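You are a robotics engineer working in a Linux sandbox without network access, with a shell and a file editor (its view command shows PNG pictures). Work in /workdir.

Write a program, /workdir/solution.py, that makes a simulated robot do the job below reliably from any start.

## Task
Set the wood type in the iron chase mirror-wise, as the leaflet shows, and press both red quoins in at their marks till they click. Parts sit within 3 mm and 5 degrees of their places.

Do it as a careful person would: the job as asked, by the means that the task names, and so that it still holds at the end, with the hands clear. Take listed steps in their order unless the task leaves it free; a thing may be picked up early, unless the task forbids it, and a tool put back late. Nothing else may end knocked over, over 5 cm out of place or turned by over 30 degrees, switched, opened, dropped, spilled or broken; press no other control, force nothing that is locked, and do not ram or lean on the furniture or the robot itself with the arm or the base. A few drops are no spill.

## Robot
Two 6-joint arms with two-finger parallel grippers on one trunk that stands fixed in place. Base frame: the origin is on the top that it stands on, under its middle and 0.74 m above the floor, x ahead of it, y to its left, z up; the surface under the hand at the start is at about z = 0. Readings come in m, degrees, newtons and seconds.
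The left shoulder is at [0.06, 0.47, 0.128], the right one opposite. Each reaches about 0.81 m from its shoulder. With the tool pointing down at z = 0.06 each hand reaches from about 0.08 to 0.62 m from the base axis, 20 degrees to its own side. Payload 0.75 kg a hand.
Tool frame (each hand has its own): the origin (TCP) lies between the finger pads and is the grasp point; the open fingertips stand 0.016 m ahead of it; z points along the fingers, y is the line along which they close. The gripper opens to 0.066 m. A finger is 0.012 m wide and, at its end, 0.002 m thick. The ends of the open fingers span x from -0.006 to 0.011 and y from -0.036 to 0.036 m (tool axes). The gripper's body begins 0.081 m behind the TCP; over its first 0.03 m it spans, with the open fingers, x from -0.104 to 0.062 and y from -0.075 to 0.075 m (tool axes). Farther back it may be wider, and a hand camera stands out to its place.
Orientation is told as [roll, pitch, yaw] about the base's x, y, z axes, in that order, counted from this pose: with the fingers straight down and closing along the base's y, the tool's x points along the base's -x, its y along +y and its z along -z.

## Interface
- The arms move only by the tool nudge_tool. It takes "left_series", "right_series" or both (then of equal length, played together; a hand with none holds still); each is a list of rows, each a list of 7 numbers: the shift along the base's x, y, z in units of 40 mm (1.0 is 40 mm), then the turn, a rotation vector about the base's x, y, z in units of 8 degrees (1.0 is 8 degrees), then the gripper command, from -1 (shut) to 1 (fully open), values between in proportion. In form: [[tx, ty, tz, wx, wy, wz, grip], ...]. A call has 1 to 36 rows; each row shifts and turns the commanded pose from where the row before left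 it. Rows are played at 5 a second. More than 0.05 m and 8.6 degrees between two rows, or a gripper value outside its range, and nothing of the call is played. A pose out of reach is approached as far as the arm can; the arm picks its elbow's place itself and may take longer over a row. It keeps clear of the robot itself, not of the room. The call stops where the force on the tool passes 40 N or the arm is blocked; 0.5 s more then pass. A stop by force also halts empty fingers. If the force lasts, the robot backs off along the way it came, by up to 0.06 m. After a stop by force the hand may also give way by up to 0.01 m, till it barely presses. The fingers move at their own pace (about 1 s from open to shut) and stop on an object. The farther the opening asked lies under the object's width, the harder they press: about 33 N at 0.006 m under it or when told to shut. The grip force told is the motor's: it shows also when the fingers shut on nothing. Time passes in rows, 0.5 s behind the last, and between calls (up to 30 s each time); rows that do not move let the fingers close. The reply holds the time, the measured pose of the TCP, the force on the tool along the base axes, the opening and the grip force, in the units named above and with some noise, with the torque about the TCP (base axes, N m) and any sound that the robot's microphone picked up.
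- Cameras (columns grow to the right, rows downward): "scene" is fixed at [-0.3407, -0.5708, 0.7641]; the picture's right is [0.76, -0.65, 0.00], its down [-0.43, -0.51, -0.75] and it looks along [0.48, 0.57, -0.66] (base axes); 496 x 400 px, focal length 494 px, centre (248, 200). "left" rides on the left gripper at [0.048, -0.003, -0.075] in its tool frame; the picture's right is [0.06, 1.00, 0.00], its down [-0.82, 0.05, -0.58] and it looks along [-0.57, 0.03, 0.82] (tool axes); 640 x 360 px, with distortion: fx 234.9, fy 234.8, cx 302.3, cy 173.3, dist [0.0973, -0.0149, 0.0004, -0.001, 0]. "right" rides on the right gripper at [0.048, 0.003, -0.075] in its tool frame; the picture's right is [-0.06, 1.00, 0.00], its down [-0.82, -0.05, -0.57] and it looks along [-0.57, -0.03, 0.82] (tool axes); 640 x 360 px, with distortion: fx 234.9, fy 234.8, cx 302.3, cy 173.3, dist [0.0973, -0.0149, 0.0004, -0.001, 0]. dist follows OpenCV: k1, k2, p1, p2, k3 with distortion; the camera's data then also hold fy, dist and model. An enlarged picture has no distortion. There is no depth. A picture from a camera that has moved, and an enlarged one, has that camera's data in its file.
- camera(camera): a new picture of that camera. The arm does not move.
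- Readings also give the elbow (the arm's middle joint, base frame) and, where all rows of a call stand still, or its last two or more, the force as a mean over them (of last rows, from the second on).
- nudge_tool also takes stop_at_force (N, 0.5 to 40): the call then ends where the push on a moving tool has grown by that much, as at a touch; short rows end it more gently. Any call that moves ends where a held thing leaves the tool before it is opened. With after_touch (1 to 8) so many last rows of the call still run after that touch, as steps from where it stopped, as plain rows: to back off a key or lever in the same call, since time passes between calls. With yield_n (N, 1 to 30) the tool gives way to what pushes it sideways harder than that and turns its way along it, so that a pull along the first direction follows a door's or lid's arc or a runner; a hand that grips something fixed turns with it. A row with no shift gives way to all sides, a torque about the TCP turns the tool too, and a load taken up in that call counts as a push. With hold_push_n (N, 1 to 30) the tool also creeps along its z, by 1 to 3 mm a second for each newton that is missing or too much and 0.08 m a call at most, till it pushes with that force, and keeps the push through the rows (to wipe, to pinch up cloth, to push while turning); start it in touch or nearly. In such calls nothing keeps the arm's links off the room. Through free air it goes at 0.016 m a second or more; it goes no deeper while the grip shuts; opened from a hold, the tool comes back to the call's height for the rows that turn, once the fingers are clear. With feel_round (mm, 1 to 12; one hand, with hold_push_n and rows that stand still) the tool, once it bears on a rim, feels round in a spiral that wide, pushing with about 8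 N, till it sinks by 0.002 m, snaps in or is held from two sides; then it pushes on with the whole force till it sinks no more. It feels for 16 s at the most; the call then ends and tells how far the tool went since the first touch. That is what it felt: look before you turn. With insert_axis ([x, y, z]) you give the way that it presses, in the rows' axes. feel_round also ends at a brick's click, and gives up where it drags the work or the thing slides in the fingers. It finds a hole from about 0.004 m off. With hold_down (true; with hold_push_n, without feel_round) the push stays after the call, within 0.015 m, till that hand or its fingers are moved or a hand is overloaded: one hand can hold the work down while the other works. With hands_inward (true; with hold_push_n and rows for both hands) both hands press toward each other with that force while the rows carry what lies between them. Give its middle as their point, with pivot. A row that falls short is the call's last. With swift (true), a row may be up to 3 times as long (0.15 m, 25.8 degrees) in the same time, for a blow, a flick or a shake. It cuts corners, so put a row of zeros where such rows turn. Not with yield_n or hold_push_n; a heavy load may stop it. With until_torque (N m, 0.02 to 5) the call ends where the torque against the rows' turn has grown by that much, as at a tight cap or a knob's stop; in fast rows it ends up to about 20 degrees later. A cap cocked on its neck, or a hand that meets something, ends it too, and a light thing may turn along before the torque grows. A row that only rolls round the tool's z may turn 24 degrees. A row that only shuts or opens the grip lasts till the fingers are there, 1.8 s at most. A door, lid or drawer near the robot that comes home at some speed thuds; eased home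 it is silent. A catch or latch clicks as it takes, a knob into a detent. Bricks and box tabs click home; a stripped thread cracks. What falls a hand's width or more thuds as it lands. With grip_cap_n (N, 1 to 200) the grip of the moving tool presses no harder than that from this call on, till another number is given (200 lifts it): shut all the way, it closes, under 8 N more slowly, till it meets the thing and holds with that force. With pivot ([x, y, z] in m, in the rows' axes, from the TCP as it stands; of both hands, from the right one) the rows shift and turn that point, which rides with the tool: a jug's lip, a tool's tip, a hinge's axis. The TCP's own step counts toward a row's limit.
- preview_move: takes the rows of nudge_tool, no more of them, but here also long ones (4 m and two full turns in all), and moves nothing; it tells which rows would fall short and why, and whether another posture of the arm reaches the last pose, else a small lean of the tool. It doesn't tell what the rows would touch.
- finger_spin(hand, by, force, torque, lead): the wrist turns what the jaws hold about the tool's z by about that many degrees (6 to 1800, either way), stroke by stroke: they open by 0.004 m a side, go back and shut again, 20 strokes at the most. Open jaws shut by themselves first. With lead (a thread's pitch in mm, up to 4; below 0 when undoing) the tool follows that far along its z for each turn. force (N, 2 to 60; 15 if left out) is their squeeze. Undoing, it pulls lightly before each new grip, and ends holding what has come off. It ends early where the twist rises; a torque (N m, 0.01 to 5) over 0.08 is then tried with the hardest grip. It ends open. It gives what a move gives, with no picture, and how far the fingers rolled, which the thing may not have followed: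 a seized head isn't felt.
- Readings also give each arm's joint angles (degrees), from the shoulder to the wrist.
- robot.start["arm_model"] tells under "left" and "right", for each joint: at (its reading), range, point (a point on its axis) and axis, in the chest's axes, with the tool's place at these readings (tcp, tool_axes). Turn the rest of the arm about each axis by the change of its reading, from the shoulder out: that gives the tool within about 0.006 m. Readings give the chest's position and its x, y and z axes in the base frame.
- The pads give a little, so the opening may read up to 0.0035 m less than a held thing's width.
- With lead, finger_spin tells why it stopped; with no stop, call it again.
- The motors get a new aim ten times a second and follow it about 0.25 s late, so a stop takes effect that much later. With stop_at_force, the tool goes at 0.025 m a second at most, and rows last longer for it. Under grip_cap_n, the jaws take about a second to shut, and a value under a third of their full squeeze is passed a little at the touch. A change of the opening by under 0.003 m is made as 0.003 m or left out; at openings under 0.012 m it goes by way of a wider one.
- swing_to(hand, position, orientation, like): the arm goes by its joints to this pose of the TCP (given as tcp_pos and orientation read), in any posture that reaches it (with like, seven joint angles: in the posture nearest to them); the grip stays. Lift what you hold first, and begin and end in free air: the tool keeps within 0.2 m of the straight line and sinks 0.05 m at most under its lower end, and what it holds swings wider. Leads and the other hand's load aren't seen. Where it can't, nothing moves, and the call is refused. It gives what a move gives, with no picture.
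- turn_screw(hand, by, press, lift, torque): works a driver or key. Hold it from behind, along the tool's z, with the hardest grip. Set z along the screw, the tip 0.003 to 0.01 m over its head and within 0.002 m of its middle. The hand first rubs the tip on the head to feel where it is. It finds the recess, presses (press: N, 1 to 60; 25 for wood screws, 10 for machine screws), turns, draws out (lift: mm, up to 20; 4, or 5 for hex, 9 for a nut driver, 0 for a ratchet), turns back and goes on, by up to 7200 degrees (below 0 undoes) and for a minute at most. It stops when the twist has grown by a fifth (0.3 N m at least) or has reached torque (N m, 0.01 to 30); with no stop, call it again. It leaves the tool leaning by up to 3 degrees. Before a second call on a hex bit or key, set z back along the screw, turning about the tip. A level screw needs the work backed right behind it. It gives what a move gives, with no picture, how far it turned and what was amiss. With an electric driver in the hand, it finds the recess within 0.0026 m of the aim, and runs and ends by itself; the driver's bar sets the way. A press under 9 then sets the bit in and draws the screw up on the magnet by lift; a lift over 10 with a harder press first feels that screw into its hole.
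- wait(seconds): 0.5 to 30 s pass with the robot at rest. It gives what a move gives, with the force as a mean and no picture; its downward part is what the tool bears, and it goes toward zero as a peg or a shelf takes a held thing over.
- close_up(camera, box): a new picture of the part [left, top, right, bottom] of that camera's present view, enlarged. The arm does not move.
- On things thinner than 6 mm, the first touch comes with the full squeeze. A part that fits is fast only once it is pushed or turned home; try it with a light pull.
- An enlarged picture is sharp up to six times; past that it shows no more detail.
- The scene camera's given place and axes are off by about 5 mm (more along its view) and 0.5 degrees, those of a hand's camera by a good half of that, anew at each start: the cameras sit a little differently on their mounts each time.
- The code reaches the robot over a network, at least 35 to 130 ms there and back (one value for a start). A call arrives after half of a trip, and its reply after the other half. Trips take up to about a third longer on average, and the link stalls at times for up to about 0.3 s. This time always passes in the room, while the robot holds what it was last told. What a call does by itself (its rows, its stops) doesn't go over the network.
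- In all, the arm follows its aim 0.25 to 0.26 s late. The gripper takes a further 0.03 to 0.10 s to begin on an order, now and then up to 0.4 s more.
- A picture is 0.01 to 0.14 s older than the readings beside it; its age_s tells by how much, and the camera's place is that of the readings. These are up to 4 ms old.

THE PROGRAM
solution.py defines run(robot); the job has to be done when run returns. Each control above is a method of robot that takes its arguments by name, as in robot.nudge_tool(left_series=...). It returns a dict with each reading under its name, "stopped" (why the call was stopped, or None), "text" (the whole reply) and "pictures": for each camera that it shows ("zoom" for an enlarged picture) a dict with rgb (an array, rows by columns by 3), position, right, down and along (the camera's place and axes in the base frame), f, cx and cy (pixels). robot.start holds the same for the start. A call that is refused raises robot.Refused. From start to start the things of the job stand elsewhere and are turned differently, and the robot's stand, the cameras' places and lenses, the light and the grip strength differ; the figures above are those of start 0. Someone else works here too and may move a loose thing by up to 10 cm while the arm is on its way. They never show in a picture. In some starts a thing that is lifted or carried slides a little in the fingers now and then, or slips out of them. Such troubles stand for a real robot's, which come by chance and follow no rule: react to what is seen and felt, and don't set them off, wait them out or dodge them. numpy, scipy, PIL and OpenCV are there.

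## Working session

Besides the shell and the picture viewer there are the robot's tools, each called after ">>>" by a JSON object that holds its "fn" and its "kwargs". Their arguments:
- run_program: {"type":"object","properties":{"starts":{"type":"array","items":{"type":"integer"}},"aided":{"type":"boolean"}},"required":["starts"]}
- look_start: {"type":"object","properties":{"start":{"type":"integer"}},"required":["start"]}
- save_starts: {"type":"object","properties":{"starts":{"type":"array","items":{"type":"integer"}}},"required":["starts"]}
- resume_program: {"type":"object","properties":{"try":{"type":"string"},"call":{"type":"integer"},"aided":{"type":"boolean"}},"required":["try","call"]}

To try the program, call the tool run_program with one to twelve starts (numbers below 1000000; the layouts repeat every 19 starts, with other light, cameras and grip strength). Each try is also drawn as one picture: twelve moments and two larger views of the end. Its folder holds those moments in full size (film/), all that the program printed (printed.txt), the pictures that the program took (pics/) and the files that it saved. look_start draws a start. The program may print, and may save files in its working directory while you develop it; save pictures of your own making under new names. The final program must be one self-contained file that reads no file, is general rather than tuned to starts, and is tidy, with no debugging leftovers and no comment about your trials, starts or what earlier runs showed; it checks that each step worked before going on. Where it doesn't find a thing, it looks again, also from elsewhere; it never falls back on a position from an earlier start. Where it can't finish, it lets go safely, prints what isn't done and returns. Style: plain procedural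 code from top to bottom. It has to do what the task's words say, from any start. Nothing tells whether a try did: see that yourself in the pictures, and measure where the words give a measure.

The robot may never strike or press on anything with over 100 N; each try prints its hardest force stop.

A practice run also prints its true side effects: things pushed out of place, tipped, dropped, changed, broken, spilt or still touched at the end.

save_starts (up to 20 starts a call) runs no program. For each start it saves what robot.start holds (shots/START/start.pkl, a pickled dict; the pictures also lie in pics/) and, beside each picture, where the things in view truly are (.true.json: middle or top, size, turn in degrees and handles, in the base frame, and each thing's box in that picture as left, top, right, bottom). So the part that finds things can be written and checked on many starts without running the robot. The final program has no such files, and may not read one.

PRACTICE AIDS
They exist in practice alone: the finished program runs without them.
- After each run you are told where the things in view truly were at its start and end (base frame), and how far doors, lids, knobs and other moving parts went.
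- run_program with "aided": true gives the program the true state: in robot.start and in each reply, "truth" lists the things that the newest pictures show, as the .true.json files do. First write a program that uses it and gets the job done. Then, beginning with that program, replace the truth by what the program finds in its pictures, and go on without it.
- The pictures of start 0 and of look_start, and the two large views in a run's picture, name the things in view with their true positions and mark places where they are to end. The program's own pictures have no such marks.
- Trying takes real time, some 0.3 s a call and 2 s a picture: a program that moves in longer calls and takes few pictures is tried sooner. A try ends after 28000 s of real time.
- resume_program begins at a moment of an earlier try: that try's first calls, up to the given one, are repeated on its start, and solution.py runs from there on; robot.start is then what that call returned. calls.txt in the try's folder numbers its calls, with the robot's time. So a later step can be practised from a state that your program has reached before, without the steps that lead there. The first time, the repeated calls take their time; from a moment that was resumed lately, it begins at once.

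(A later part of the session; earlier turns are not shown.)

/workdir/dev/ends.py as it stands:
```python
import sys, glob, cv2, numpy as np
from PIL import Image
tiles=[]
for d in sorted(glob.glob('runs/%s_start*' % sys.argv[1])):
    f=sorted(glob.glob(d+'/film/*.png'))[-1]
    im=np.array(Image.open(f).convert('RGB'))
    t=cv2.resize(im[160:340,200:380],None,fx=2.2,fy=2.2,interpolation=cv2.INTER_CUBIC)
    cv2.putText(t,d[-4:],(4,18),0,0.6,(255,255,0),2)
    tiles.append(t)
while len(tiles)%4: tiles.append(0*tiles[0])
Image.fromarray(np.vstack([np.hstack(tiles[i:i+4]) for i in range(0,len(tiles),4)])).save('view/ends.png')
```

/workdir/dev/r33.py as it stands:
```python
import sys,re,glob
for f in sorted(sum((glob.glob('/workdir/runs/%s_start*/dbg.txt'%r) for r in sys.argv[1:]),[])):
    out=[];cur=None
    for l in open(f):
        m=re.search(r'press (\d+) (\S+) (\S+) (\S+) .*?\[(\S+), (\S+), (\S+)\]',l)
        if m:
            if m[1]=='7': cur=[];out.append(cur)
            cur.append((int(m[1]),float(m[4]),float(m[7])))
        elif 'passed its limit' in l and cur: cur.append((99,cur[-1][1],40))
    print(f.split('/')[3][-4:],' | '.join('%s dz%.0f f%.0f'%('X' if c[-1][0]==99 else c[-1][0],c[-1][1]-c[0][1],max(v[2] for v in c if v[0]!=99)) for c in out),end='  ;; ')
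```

>>> {"fn": "run_program", "kwargs": {"starts": [6050,6051,6052,6053,6054,6055,6056,6057,6058,6059,6060,6061]}}

```text
start 6050: the program ran to its end; ended at 1276 s after 679 calls; force stops 0; side effects: none; picture: runs/057_start6050/film.png
truly, at the start (base frame, m): letter p block middle [0.268, -0.215, 0.012], turned 152.0 degrees; letter o block middle [0.328, 0.3, 0.012], turned 130.0 degrees; letter t block middle [0.384, -0.184, 0.012], turned -60.0 degrees; letter s block middle [0.158, 0.315, 0.012], turned -119.0 degrees; wide spacer middle [0.032, 0.276, 0.008], turned -137.0 degrees; ampersand block middle [0.111, -0.129, 0.012], turned 51.0 degrees; thin reglet middle [0.185, 0.215, 0.008], turned -17.0 degrees; letter p block middle [0.458, 0.117, 0.012], turned -16.0 degrees; letter r block middle [0.106, -0.223, 0.012], turned -137.0 degrees; letter i block middle [0.317, 0.202, 0.012], turned -82.0 degrees; letter n block middle [0.46, -0.22, 0.012], turned -104.0 degrees; letter t block middle [0.22, 0.382, 0.012], turned -86.0 degrees; letter s block middle [0.388, -0.276, 0.012], turned 159.0 degrees; narrow spacer middle [0.392, 0.19, 0.008], turned -87.0 degrees; thick reglet middle [0.473, -0.013, 0.008], turned 95.0 degrees; wedge quoin middle [0.393, 0.116, 0.008], turned -86.0 degrees
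truly, at the end (base frame, m): letter p block middle [0.325, -0.072, 0.024], turned -90.0 degrees; letter o block middle [0.325, -0.042, 0.024], turned -90.0 degrees; letter t block middle [0.325, -0.014, 0.024], turned -90.0 degrees; letter s block middle [0.274, 0.057, 0.024], turned -90.0 degrees; wide spacer middle [0.325, 0.037, 0.02], turned 90.0 degrees; ampersand block middle [0.325, 0.068, 0.024], turned -90.0 degrees; thin reglet middle [0.3, 0.0, 0.02], turned 90.0 degrees; letter p block middle [0.274, -0.072, 0.024], turned -90.0 degrees; letter r block middle [0.274, -0.043, 0.024], turned -90.0 degrees; letter i block middle [0.274, -0.021, 0.024], turned 90.0 degrees; letter n block middle [0.274, 0.002, 0.024], turned -90.0 degrees; letter t block middle [0.274, 0.031, 0.024], turned -90.0 degrees; letter s block middle [0.325, 0.011, 0.024], turned -90.0 degrees; narrow spacer middle [0.274, 0.078, 0.02], turned -90.0 degrees; thick reglet middle [0.247, 0.0, 0.02], turned -90.0 degrees; wedge quoin middle [0.232, -0.045, 0.023], turned 90.0 degrees
[679] The forme is set, and both quoins have clicked home.

start 6051: the program ran to its end; ended at 1463 s after 807 calls; force stops 0; side effects: none; picture: runs/057_start6051/film.png
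truly, at the start (base frame, m): letter p block middle [0.47, -0.203, 0.012], turned 119.0 degrees; letter o block middle [0.132, -0.094, 0.012], turned 89.0 degrees; letter t block middle [0.197, -0.422, 0.012], turned 80.0 degrees; letter s block middle [0.341, 0.128, 0.012], turned -98.0 degrees; wide spacer middle [0.227, 0.226, 0.008], turned -39.0 degrees; ampersand block middle [0.128, -0.219, 0.012], turned 158.0 degrees; thin reglet middle [0.324, 0.172, 0.008], turned -175.0 degrees; letter p block middle [0.201, 0.094, 0.012], turned 128.0 degrees; letter r block middle [0.333, -0.306, 0.012], turned 85.0 degrees; letter i block middle [0.103, 0.335, 0.012], turned -25.0 degrees; letter n block middle [0.217, -0.311, 0.012], turned 10.0 degrees; letter t block middle [0.488, 0.134, 0.012], turned -24.0 degrees; letter s block middle [0.047, -0.256, 0.012], turned 150.0 degrees; narrow spacer middle [0.279, 0.342, 0.008], turned -28.0 degrees; thick reglet middle [0.439, -0.417, 0.008], turned -18.0 degrees; wedge quoin middle [0.482, -0.113, 0.008], turned 102.0 degrees
truly, at the end (base frame, m): letter p block middle [0.325, -0.172, 0.024], turned -90.0 degrees; letter o block middle [0.325, -0.142, 0.024], turned 90.0 degrees; letter t block middle [0.274, -0.069, 0.024], turned -90.0 degrees; letter s block middle [0.325, -0.088, 0.024], turned -90.0 degrees; wide spacer middle [0.325, -0.062, 0.02], turned -90.0 degrees; ampersand block middle [0.325, -0.031, 0.024], turned -90.0 degrees; thin reglet middle [0.3, -0.1, 0.02], turned -90.0 degrees; letter p block middle [0.274, -0.172, 0.024], turned -90.0 degrees; letter r block middle [0.274, -0.143, 0.024], turned -90.0 degrees; letter i block middle [0.274, -0.121, 0.024], turned 90.0 degrees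; letter n block middle [0.274, -0.098, 0.024], turned -90.0 degrees; letter t block middle [0.325, -0.114, 0.024], turned -90.0 degrees; letter s block middle [0.274, -0.043, 0.024], turned -90.0 degrees; narrow spacer middle [0.274, -0.022, 0.02], turned -90.0 degrees; thick reglet middle [0.247, -0.1, 0.02], turned 90.0 degrees; wedge quoin middle [0.232, -0.055, 0.023], turned 90.0 degrees
[115] Trouble: the letter & is not where it was
[807] The forme is set, and both quoins have clicked home.

start 6052: the program ran to its end; ended at 1291 s after 698 calls; force stops 0; side effects: none; picture: runs/057_start6052/film.png
truly, at the start (base frame, m): letter p block middle [0.324, -0.28, 0.012], turned -153.0 degrees; letter o block middle [0.165, -0.068, 0.012], turned -50.0 degrees; letter t block middle [0.435, -0.332, 0.012], turned -107.0 degrees; letter s block middle [0.265, 0.248, 0.012], turned -113.0 degrees; wide spacer middle [0.125, 0.212, 0.008], turned -64.0 degrees; ampersand block middle [0.145, -0.135, 0.012], turned 16.0 degrees; thin reglet middle [0.363, 0.327, 0.008], turned 81.0 degrees; letter p block middle [0.149, 0.332, 0.012], turned 146.0 degrees; letter r block middle [0.023, -0.147, 0.012], turned 0.0 degrees; letter i block middle [0.157, 0.001, 0.012], turned -32.0 degrees; letter n block middle [0.445, 0.033, 0.012], turned -52.0 degrees; letter t block middle [0.42, 0.286, 0.012], turned -155.0 degrees; letter s block middle [0.057, -0.325, 0.012], turned -44.0 degrees; narrow spacer middle [0.259, 0.387, 0.008], turned -9.0 degrees; thick reglet middle [0.396, -0.165, 0.008], turned -162.0 degrees; wedge quoin middle [0.381, 0.159, 0.008], turned -99.0 degrees
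truly, at the end (base frame, m): letter p block middle [0.325, -0.072, 0.024], turned -90.0 degrees; letter o block middle [0.325, -0.042, 0.024], turned -90.0 degrees; letter t block middle [0.274, 0.031, 0.024], turned -90.0 degrees; letter s block middle [0.325, 0.012, 0.024], turned -90.0 degrees; wide spacer middle [0.325, 0.038, 0.02], turned -90.0 degrees; ampersand block middle [0.325, 0.068, 0.024], turned -90.0 degrees; thin reglet middle [0.3, 0.0, 0.02], turned 90.0 degrees; letter p block middle [0.274, -0.072, 0.024], turned -90.0 degrees; letter r block middle [0.274, -0.043, 0.024], turned -90.0 degrees; letter i block middle [0.274, -0.021, 0.024], turned -90.0 degrees; letter n block middle [0.274, 0.002, 0.024], turned -90.0 degrees; letter t block middle [0.325, -0.014, 0.024], turned -90.0 degrees; letter s block middle [0.274, 0.057, 0.024], turned -90.0 degrees; narrow spacer middle [0.274, 0.078, 0.02], turned -90.0 degrees; thick reglet middle [0.247, 0.0, 0.02], turned -90.0 degrees; wedge quoin middle [0.232, 0.045, 0.023], turned 90.0 degrees
[698] The forme is set, and both quoins have clicked home.

start 6053: the program ran to its end; ended at 1404 s after 786 calls; force stops 0; side effects: none; picture: runs/057_start6053/film.png
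truly, at the start (base frame, m): letter p block middle [0.079, -0.274, 0.012], turned -81.0 degrees; letter o block middle [0.361, 0.14, 0.012], turned 6.0 degrees; letter t block middle [0.313, -0.296, 0.012], turned -27.0 degrees; letter s block middle [0.434, 0.073, 0.012], turned 49.0 degrees; wide spacer middle [0.079, -0.031, 0.008], turned -152.0 degrees; ampersand block middle [0.374, -0.386, 0.012], turned 105.0 degrees; thin reglet middle [0.156, 0.276, 0.008], turned -42.0 degrees; letter p block middle [0.23, 0.073, 0.012], turned -52.0 degrees; letter r block middle [0.151, -0.192, 0.012], turned 7.0 degrees; letter i block middle [0.081, -0.112, 0.012], turned 155.0 degrees; letter n block middle [0.441, -0.365, 0.012], turned -7.0 degrees; letter t block middle [0.255, 0.156, 0.012], turned 115.0 degrees; letter s block middle [0.385, -0.281, 0.012], turned -153.0 degrees; narrow spacer middle [0.082, 0.053, 0.008], turned -31.0 degrees; thick reglet middle [0.555, -0.39, 0.008], turned -71.0 degrees; wedge quoin middle [0.44, -0.119, 0.008], turned 131.0 degrees
truly, at the end (base frame, m): letter p block middle [0.274, -0.172, 0.024], turned -90.0 degrees; letter o block middle [0.325, -0.142, 0.024], turned -90.0 degrees; letter t block middle [0.325, -0.114, 0.024], turned -90.0 degrees; letter s block middle [0.325, -0.088, 0.024], turned -90.0 degrees; wide spacer middle [0.325, -0.062, 0.02], turned 90.0 degrees; ampersand block middle [0.325, -0.032, 0.024], turned -90.0 degrees; thin reglet middle [0.3, -0.1, 0.02], turned -90.0 degrees; letter p block middle [0.325, -0.172, 0.024], turned -90.0 degrees; letter r block middle [0.274, -0.143, 0.024], turned -90.0 degrees; letter i block middle [0.274, -0.121, 0.024], turned -90.0 degrees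; letter n block middle [0.274, -0.098, 0.024], turned -90.0 degrees; letter t block middle [0.274, -0.069, 0.024], turned -90.0 degrees; letter s block middle [0.274, -0.043, 0.024], turned -90.0 degrees; narrow spacer middle [0.274, -0.022, 0.02], turned -90.0 degrees; thick reglet middle [0.247, -0.1, 0.02], turned 90.0 degrees; wedge quoin middle [0.232, -0.055, 0.023], turned 90.0 degrees
[115] Trouble: the letter & is not where it was
[786] The forme is set, and both quoins have clicked home.

start 6054: the program ran to its end; ended at 1360 s after 736 calls; force stops 0; side effects: none; picture: runs/057_start6054/film.png
truly, at the start (base frame, m): letter p block middle [0.273, -0.315, 0.012], turned -15.0 degrees; letter o block middle [0.434, 0.303, 0.012], turned 132.0 degrees; letter t block middle [0.411, -0.386, 0.012], turned -51.0 degrees; letter s block middle [0.263, 0.196, 0.012], turned 146.0 degrees; wide spacer middle [0.208, 0.252, 0.008], turned 11.0 degrees; ampersand block middle [0.1, -0.104, 0.012], turned -147.0 degrees; thin reglet middle [0.399, 0.214, 0.008], turned 29.0 degrees; letter p block middle [0.192, 0.102, 0.012], turned -142.0 degrees; letter r block middle [0.351, -0.311, 0.012], turned 116.0 degrees; letter i block middle [0.252, 0.107, 0.012], turned -172.0 degrees; letter n block middle [0.195, -0.296, 0.012], turned 120.0 degrees; letter t block middle [0.344, 0.094, 0.012], turned -92.0 degrees; letter s block middle [0.12, -0.348, 0.012], turned -28.0 degrees; narrow spacer middle [0.128, 0.052, 0.008], turned 10.0 degrees; thick reglet middle [0.48, -0.33, 0.008], turned 179.0 degrees; wedge quoin middle [0.405, 0.058, 0.008], turned 64.0 degrees
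truly, at the end (base frame, m): letter p block middle [0.325, -0.172, 0.024], turned -90.0 degrees; letter o block middle [0.325, -0.142, 0.024], turned -90.0 degrees; letter t block middle [0.274, -0.069, 0.024], turned -90.0 degrees; letter s block middle [0.325, -0.088, 0.024], turned -90.0 degrees; wide spacer middle [0.325, -0.062, 0.02], turned 90.0 degrees; ampersand block middle [0.325, -0.032, 0.024], turned -90.0 degrees; thin reglet middle [0.3, -0.1, 0.02], turned 90.0 degrees; letter p block middle [0.274, -0.172, 0.024], turned -90.0 degrees; letter r block middle [0.274, -0.143, 0.024], turned -90.0 degrees; letter i block middle [0.274, -0.121, 0.024], turned -90.0 degrees; letter n block middle [0.274, -0.098, 0.024], turned -90.0 degrees; letter t block middle [0.325, -0.114, 0.024], turned -90.0 degrees; letter s block middle [0.274, -0.043, 0.024], turned -90.0 degrees; narrow spacer middle [0.274, -0.022, 0.02], turned -90.0 degrees; thick reglet middle [0.247, -0.1, 0.02], turned -90.0 degrees; wedge quoin middle [0.232, -0.055, 0.023], turned 90.0 degrees
[409] Trouble: the letter N lies otherwise than thought
[736] The forme is set, and both quoins have clicked home.

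start 6055: the program ran to its end; ended at 1419 s after 717 calls; force stops 0; side effects: none; picture: runs/057_start6055/film.png
truly, at the start (base frame, m): letter p block middle [0.272, -0.323, 0.012], turned 4.0 degrees; letter o block middle [0.289, 0.399, 0.012], turned -164.0 degrees; letter t block middle [0.189, -0.184, 0.012], turned 108.0 degrees; letter s block middle [0.316, 0.327, 0.012], turned -59.0 degrees; wide spacer middle [0.37, 0.481, 0.008], turned -93.0 degrees; ampersand block middle [0.138, 0.043, 0.012], turned 108.0 degrees; thin reglet middle [0.093, 0.261, 0.008], turned -16.0 degrees; letter p block middle [0.137, 0.148, 0.012], turned 33.0 degrees; letter r block middle [0.123, -0.069, 0.012], turned -177.0 degrees; letter i block middle [0.208, 0.189, 0.012], turned -174.0 degrees; letter n block middle [0.312, -0.162, 0.012], turned -78.0 degrees; letter t block middle [0.035, 0.165, 0.012], turned 147.0 degrees; letter s block middle [0.169, -0.243, 0.012], turned 12.0 degrees; narrow spacer middle [0.43, 0.076, 0.008], turned 46.0 degrees; thick reglet middle [0.405, -0.302, 0.008], turned -159.0 degrees; wedge quoin middle [0.39, 0.178, 0.008], turned 36.0 degrees
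truly, at the end (base frame, m): letter p block middle [0.325, -0.072, 0.024], turned -90.0 degrees; letter o block middle [0.325, -0.043, 0.024], turned -90.0 degrees; letter t block middle [0.325, -0.014, 0.024], turned -90.0 degrees; letter s block middle [0.274, 0.057, 0.024], turned -90.0 degrees; wide spacer middle [0.325, 0.037, 0.02], turned 90.0 degrees; ampersand block middle [0.325, 0.068, 0.024], turned -90.0 degrees; thin reglet middle [0.3, 0.0, 0.02], turned 90.0 degrees; letter p block middle [0.274, -0.072, 0.024], turned -90.0 degrees; letter r block middle [0.274, -0.043, 0.024], turned -90.0 degrees; letter i block middle [0.274, -0.021, 0.024], turned 90.0 degrees; letter n block middle [0.274, 0.002, 0.024], turned -90.0 degrees; letter t block middle [0.274, 0.031, 0.024], turned -90.0 degrees; letter s block middle [0.325, 0.011, 0.024], turned -90.0 degrees; narrow spacer middle [0.274, 0.078, 0.02], turned -90.0 degrees; thick reglet middle [0.247, 0.0, 0.02], turned -90.0 degrees; wedge quoin middle [0.232, -0.045, 0.023], turned 90.0 degrees
[575] Trouble: the quoin is not where it was
[717] The forme is set, and both quoins have clicked home.

start 6056: the program ran to its end; ended at 1460 s after 722 calls; force stops 0; side effects: none; picture: runs/057_start6056/film.png
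truly, at the start (base frame, m): letter p block middle [0.143, 0.045, 0.012], turned -65.0 degrees; letter o block middle [0.042, 0.316, 0.012], turned 98.0 degrees; letter t block middle [0.257, -0.184, 0.012], turned -66.0 degrees; letter s block middle [0.386, 0.161, 0.012], turned 174.0 degrees; wide spacer middle [0.4, 0.399, 0.008], turned -10.0 degrees; ampersand block middle [0.136, -0.127, 0.012], turned 66.0 degrees; thin reglet middle [0.183, 0.335, 0.008], turned -131.0 degrees; letter p block middle [0.538, 0.256, 0.012], turned 152.0 degrees; letter r block middle [0.213, -0.274, 0.012], turned -143.0 degrees; letter i block middle [0.447, 0.21, 0.012], turned 61.0 degrees; letter n block middle [0.469, 0.033, 0.012], turned -4.0 degrees; letter t block middle [0.067, 0.091, 0.012], turned 146.0 degrees; letter s block middle [0.477, -0.378, 0.012], turned 81.0 degrees; narrow spacer middle [0.214, 0.212, 0.008], turned 32.0 degrees; thick reglet middle [0.384, -0.202, 0.008], turned -140.0 degrees; wedge quoin middle [0.388, 0.038, 0.008], turned -64.0 degrees
truly, at the end (base frame, m): letter p block middle [0.325, -0.072, 0.024], turned -90.0 degrees; letter o block middle [0.325, -0.042, 0.024], turned -90.0 degrees; letter t block middle [0.325, -0.014, 0.024], turned -90.0 degrees; letter s block middle [0.325, 0.011, 0.024], turned -90.0 degrees; wide spacer middle [0.325, 0.038, 0.02], turned 90.0 degrees; ampersand block middle [0.325, 0.068, 0.024], turned -90.0 degrees; thin reglet middle [0.3, 0.0, 0.02], turned -90.0 degrees; letter p block middle [0.274, -0.072, 0.024], turned -90.0 degrees; letter r block middle [0.274, -0.043, 0.024], turned -90.0 degrees; letter i block middle [0.274, -0.021, 0.024], turned 90.0 degrees; letter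 n block middle [0.274, 0.002, 0.024], turned -90.0 degrees; letter t block middle [0.274, 0.031, 0.024], turned -90.0 degrees; letter s block middle [0.274, 0.057, 0.024], turned -90.0 degrees; narrow spacer middle [0.274, 0.078, 0.02], turned -90.0 degrees; thick reglet middle [0.247, 0.0, 0.02], turned -90.0 degrees; wedge quoin middle [0.232, -0.045, 0.023], turned 90.0 degrees
[212] Trouble: the letter O is not where it was
[393] Trouble: the letter N lies otherwise than thought
[722] The forme is set, and both quoins have clicked home.

start 6057: the program ran to its end; ended at 1480 s after 793 calls; force stops 0; side effects: none; picture: runs/057_start6057/film.png
truly, at the start (base frame, m): letter p block middle [0.071, -0.18, 0.012], turned 129.0 degrees; letter o block middle [0.352, 0.273, 0.012], turned 78.0 degrees; letter t block middle [0.381, -0.367, 0.012], turned 39.0 degrees; letter s block middle [0.057, 0.093, 0.012], turned -63.0 degrees; wide spacer middle [0.003, -0.107, 0.008], turned -127.0 degrees; ampersand block middle [0.293, -0.364, 0.012], turned 18.0 degrees; thin reglet middle [0.221, 0.157, 0.008], turned -1.0 degrees; letter p block middle [0.23, 0.279, 0.012], turned -24.0 degrees; letter r block middle [0.136, -0.355, 0.012], turned -78.0 degrees; letter i block middle [0.167, 0.091, 0.012], turned -21.0 degrees; letter n block middle [0.417, -0.506, 0.012], turned -56.0 degrees; letter t block middle [0.125, 0.249, 0.012], turned -114.0 degrees; letter s block middle [0.362, -0.304, 0.012], turned -78.0 degrees; narrow spacer middle [0.199, 0.21, 0.008], turned -57.0 degrees; thick reglet middle [0.37, -0.433, 0.008], turned 3.0 degrees; wedge quoin middle [0.404, -0.067, 0.008], turned -47.0 degrees
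truly, at the end (base frame, m): letter p block middle [0.275, -0.222, 0.024], turned -90.0 degrees; letter o block middle [0.275, -0.192, 0.024], turned -90.0 degrees; letter t block middle [0.275, -0.164, 0.024], turned -90.0 degrees; letter s block middle [0.224, -0.093, 0.024], turned -90.0 degrees; wide spacer middle [0.275, -0.112, 0.02], turned 90.0 degrees; ampersand block middle [0.275, -0.082, 0.024], turned -90.0 degrees; thin reglet middle [0.25, -0.15, 0.02], turned 90.0 degrees; letter p block middle [0.224, -0.222, 0.024], turned -90.0 degrees; letter r block middle [0.224, -0.193, 0.024], turned -90.0 degrees; letter i block middle [0.224, -0.171, 0.024], turned 90.0 degrees; letter n block middle [0.224, -0.148, 0.024], turned -90.0 degrees; letter t block middle [0.224, -0.119, 0.024], turned -90.0 degrees; letter s block middle [0.275, -0.138, 0.024], turned -90.0 degrees; narrow spacer middle [0.224, -0.072, 0.02], turned -90.0 degrees; thick reglet middle [0.197, -0.15, 0.02], turned 90.0 degrees; wedge quoin middle [0.182, -0.195, 0.023], turned 90.0 degrees
[192] Trouble: the letter T is not where it was
[435] Trouble: the letter N lies otherwise than thought
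[679] Trouble: the right arm was stopped: out of reach
[793] The forme is set, and both quoins have clicked home.

start 6058: the program ran to its end; ended at 1492 s after 790 calls; force stops 0; side effects: none; picture: runs/057_start6058/film.png
truly, at the start (base frame, m): letter p block middle [0.13, -0.197, 0.012], turned 88.0 degrees; letter o block middle [0.122, 0.1, 0.012], turned -49.0 degrees; letter t block middle [0.115, -0.305, 0.012], turned -69.0 degrees; letter s block middle [0.098, 0.327, 0.012], turned 110.0 degrees; wide spacer middle [0.447, 0.375, 0.008], turned 76.0 degrees; ampersand block middle [0.117, 0.196, 0.012], turned 128.0 degrees; thin reglet middle [0.292, 0.524, 0.008], turned 142.0 degrees; letter p block middle [0.455, 0.303, 0.012], turned 20.0 degrees; letter r block middle [0.409, -0.06, 0.012], turned -22.0 degrees; letter i block middle [0.318, -0.045, 0.012], turned -8.0 degrees; letter n block middle [0.117, -0.091, 0.012], turned 133.0 degrees; letter t block middle [0.334, 0.377, 0.012], turned 86.0 degrees; letter s block middle [0.216, -0.092, 0.012], turned -120.0 degrees; narrow spacer middle [0.298, 0.292, 0.008], turned -112.0 degrees; thick reglet middle [0.314, -0.167, 0.008], turned 70.0 degrees; wedge quoin middle [0.422, 0.229, 0.008], turned -176.0 degrees
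truly, at the end (base frame, m): letter p block middle [0.325, 0.028, 0.024], turned -90.0 degrees; letter o block middle [0.325, 0.058, 0.024], turned 90.0 degrees; letter t block middle [0.274, 0.131, 0.024], turned -90.0 degrees; letter s block middle [0.274, 0.156, 0.024], turned -90.0 degrees; wide spacer middle [0.325, 0.137, 0.02], turned -90.0 degrees; ampersand block middle [0.325, 0.168, 0.024], turned -90.0 degrees; thin reglet middle [0.3, 0.1, 0.02], turned -90.0 degrees; letter p block middle [0.274, 0.028, 0.024], turned -90.0 degrees; letter r block middle [0.274, 0.057, 0.024], turned -90.0 degrees; letter i block middle [0.274, 0.078, 0.024], turned -90.0 degrees; letter n block middle [0.274, 0.102, 0.024], turned -90.0 degrees; letter t block middle [0.325, 0.086, 0.024], turned -90.0 degrees; letter s block middle [0.325, 0.111, 0.024], turned -90.0 degrees; narrow spacer middle [0.274, 0.178, 0.02], turned -90.0 degrees; thick reglet middle [0.247, 0.1, 0.02], turned 90.0 degrees; wedge quoin middle [0.232, 0.055, 0.023], turned 90.0 degrees
[790] The forme is set, and both quoins have clicked home.

start 6059: the program ran to its end; ended at 1275 s after 642 calls; force stops 0; side effects: none; picture: runs/057_start6059/film.png
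truly, at the start (base frame, m): letter p block middle [0.362, -0.17, 0.012], turned 151.0 degrees; letter o block middle [0.29, 0.303, 0.012], turned -13.0 degrees; letter t block middle [0.069, 0.125, 0.012], turned 49.0 degrees; letter s block middle [0.414, 0.401, 0.012], turned 37.0 degrees; wide spacer middle [0.311, 0.219, 0.008], turned 139.0 degrees; ampersand block middle [0.429, -0.205, 0.012], turned 170.0 degrees; thin reglet middle [0.172, 0.23, 0.008], turned 7.0 degrees; letter p block middle [0.193, 0.448, 0.012], turned -27.0 degrees; letter r block middle [0.274, -0.209, 0.012], turned 33.0 degrees; letter i block middle [0.122, 0.017, 0.012], turned -172.0 degrees; letter n block middle [0.292, -0.135, 0.012], turned -123.0 degrees; letter t block middle [0.186, 0.348, 0.012], turned -167.0 degrees; letter s block middle [0.08, -0.05, 0.012], turned -120.0 degrees; narrow spacer middle [0.043, 0.243, 0.008], turned -97.0 degrees; thick reglet middle [0.435, -0.033, 0.008], turned -93.0 degrees; wedge quoin middle [0.388, 0.072, 0.011], turned -105.0 degrees
truly, at the end (base frame, m): letter p block middle [0.275, -0.022, 0.024], turned -90.0 degrees; letter o block middle [0.275, 0.008, 0.024], turned -90.0 degrees; letter t block middle [0.275, 0.036, 0.024], turned -90.0 degrees; letter s block middle [0.224, 0.107, 0.024], turned -90.0 degrees; wide spacer middle [0.275, 0.087, 0.02], turned 90.0 degrees; ampersand block middle [0.275, 0.118, 0.024], turned -90.0 degrees; thin reglet middle [0.25, 0.05, 0.02], turned 90.0 degrees; letter p block middle [0.224, -0.022, 0.024], turned -90.0 degrees; letter r block middle [0.224, 0.007, 0.024], turned -90.0 degrees; letter i block middle [0.224, 0.029, 0.024], turned 90.0 degrees; letter n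 block middle [0.224, 0.052, 0.024], turned -90.0 degrees; letter t block middle [0.224, 0.081, 0.024], turned -90.0 degrees; letter s block middle [0.275, 0.061, 0.024], turned -90.0 degrees; narrow spacer middle [0.224, 0.128, 0.02], turned -90.0 degrees; thick reglet middle [0.197, 0.05, 0.02], turned -90.0 degrees; wedge quoin middle [0.182, 0.095, 0.023], turned 90.0 degrees
[465] Trouble: the letter P is not where it was
[642] The forme is set, and both quoins have clicked home.

start 6060: the program ran to its end; ended at 1395 s after 737 calls; force stops 0; side effects: none; picture: runs/057_start6060/film.png
truly, at the start (base frame, m): letter p block middle [0.46, -0.183, 0.012], turned 90.0 degrees; letter o block middle [0.209, 0.149, 0.012], turned 21.0 degrees; letter t block middle [0.18, -0.2, 0.012], turned -58.0 degrees; letter s block middle [0.344, 0.21, 0.012], turned 120.0 degrees; wide spacer middle [0.335, 0.352, 0.008], turned 84.0 degrees; ampersand block middle [0.249, -0.208, 0.012], turned -13.0 degrees; thin reglet middle [0.103, 0.03, 0.008], turned 70.0 degrees; letter p block middle [0.061, 0.338, 0.012], turned -102.0 degrees; letter r block middle [0.21, -0.311, 0.012], turned -113.0 degrees; letter i block middle [0.407, 0.013, 0.012], turned 24.0 degrees; letter n block middle [0.422, -0.333, 0.012], turned -103.0 degrees; letter t block middle [0.266, 0.298, 0.012], turned 133.0 degrees; letter s block middle [0.08, -0.093, 0.012], turned -104.0 degrees; narrow spacer middle [0.221, 0.207, 0.008], turned 62.0 degrees; thick reglet middle [0.379, -0.207, 0.008], turned 79.0 degrees; wedge quoin middle [0.435, 0.138, 0.008], turned -106.0 degrees
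truly, at the end (base frame, m): letter p block middle [0.325, -0.072, 0.024], turned -90.0 degrees; letter o block middle [0.325, -0.042, 0.024], turned 90.0 degrees; letter t block middle [0.325, -0.014, 0.024], turned -90.0 degrees; letter s block middle [0.325, 0.012, 0.024], turned -90.0 degrees; wide spacer middle [0.325, 0.038, 0.02], turned 90.0 degrees; ampersand block middle [0.325, 0.068, 0.024], turned -90.0 degrees; thin reglet middle [0.3, 0.0, 0.02], turned 90.0 degrees; letter p block middle [0.274, -0.072, 0.024], turned -90.0 degrees; letter r block middle [0.274, -0.044, 0.024], turned -90.0 degrees; letter i block middle [0.274, -0.022, 0.024], turned -90.0 degrees; letter n block middle [0.274, 0.002, 0.024], turned -90.0 degrees; letter t block middle [0.274, 0.031, 0.024], turned -90.0 degrees; letter s block middle [0.274, 0.057, 0.024], turned -90.0 degrees; narrow spacer middle [0.274, 0.078, 0.02], turned 90.0 degrees; thick reglet middle [0.247, 0.0, 0.02], turned -90.0 degrees; wedge quoin middle [0.232, 0.045, 0.023], turned 90.0 degrees
[737] The forme is set, and both quoins have clicked home.

start 6061: the program ran to its end; ended at 1367 s after 698 calls; force stops 0; side effects: none; picture: runs/057_start6061/film.png
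truly, at the start (base frame, m): letter p block middle [0.109, -0.023, 0.012], turned 157.0 degrees; letter o block middle [0.318, 0.181, 0.012], turned 28.0 degrees; letter t block middle [0.366, -0.162, 0.012], turned 69.0 degrees; letter s block middle [0.446, 0.377, 0.012], turned -167.0 degrees; wide spacer middle [0.424, 0.047, 0.008], turned -162.0 degrees; ampersand block middle [0.289, -0.214, 0.012], turned 163.0 degrees; thin reglet middle [0.266, 0.317, 0.008], turned 141.0 degrees; letter p block middle [0.014, 0.31, 0.012], turned 65.0 degrees; letter r block middle [0.504, -0.312, 0.012], turned 177.0 degrees; letter i block middle [0.159, 0.295, 0.012], turned -111.0 degrees; letter n block middle [0.158, -0.152, 0.012], turned -13.0 degrees; letter t block middle [0.097, 0.174, 0.012], turned 144.0 degrees; letter s block middle [0.326, -0.283, 0.012], turned 133.0 degrees; narrow spacer middle [0.147, 0.074, 0.008], turned 179.0 degrees; thick reglet middle [0.056, -0.241, 0.008], turned -98.0 degrees; wedge quoin middle [0.385, 0.152, 0.008], turned -175.0 degrees
truly, at the end (base frame, m): letter p block middle [0.325, -0.072, 0.024], turned -90.0 degrees; letter o block middle [0.325, -0.042, 0.024], turned 90.0 degrees; letter t block middle [0.325, -0.014, 0.024], turned -90.0 degrees; letter s block middle [0.274, 0.057, 0.024], turned -90.0 degrees; wide spacer middle [0.325, 0.038, 0.02], turned -90.0 degrees; ampersand block middle [0.325, 0.068, 0.024], turned -90.0 degrees; thin reglet middle [0.3, 0.0, 0.02], turned 90.0 degrees; letter p block middle [0.274, -0.072, 0.024], turned -90.0 degrees; letter r block middle [0.274, -0.043, 0.024], turned -90.0 degrees; letter i block middle [0.274, -0.021, 0.024], turned 90.0 degrees;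 letter n block middle [0.274, 0.002, 0.024], turned -90.0 degrees; letter t block middle [0.274, 0.031, 0.024], turned -90.0 degrees; letter s block middle [0.325, 0.012, 0.024], turned -90.0 degrees; narrow spacer middle [0.274, 0.078, 0.02], turned 90.0 degrees; thick reglet middle [0.247, 0.0, 0.02], turned -90.0 degrees; wedge quoin middle [0.232, 0.045, 0.023], turned 90.0 degrees
[120] Trouble: the right arm was stopped: stopped in row 6 (right hand): the held thing left the tool; the commanded pose is now the measured one
[698] The forme is set, and both quoins have clicked home.
```

```bash
cd /workdir && python3 dev/ends.py 057 && python3 dev/r33.py 057 | tail -30; ls runs | grep 057
```

```text
6050 7 dz0 f10 | 7 dz0 f14  ;; 6051 11 dz-1 f16 | 7 dz0 f10  ;; 6052 15 dz-1 f20 | 11 dz-1 f19  ;; 6053 7 dz0 f16 | 11 dz-1 f15  ;; 6054 11 dz-1 f15 | 11 dz-1 f17  ;; 6055 11 dz-1 f18 | 11 dz-1 f19  ;; 6056 11 dz-1 f16 | 11 dz-1 f17  ;; 6057 23 dz-1 f24 | 7 dz0 f18  ;; 6058 11 dz-1 f16 | 11 dz-1 f16  ;; 6059 11 dz-1 f17 | 11 dz-1 f18  ;; 6060 11 dz-1 f16 | 7 dz0 f13  ;; 6061 11 dz-1 f17 | 15 dz-1 f19  ;; 057_start6050
057_start6051
057_start6052
057_start6053
057_start6054
057_start6055
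057_start6056
057_start6057
057_start6058
057_start6059
057_start6060
057_start6061
```

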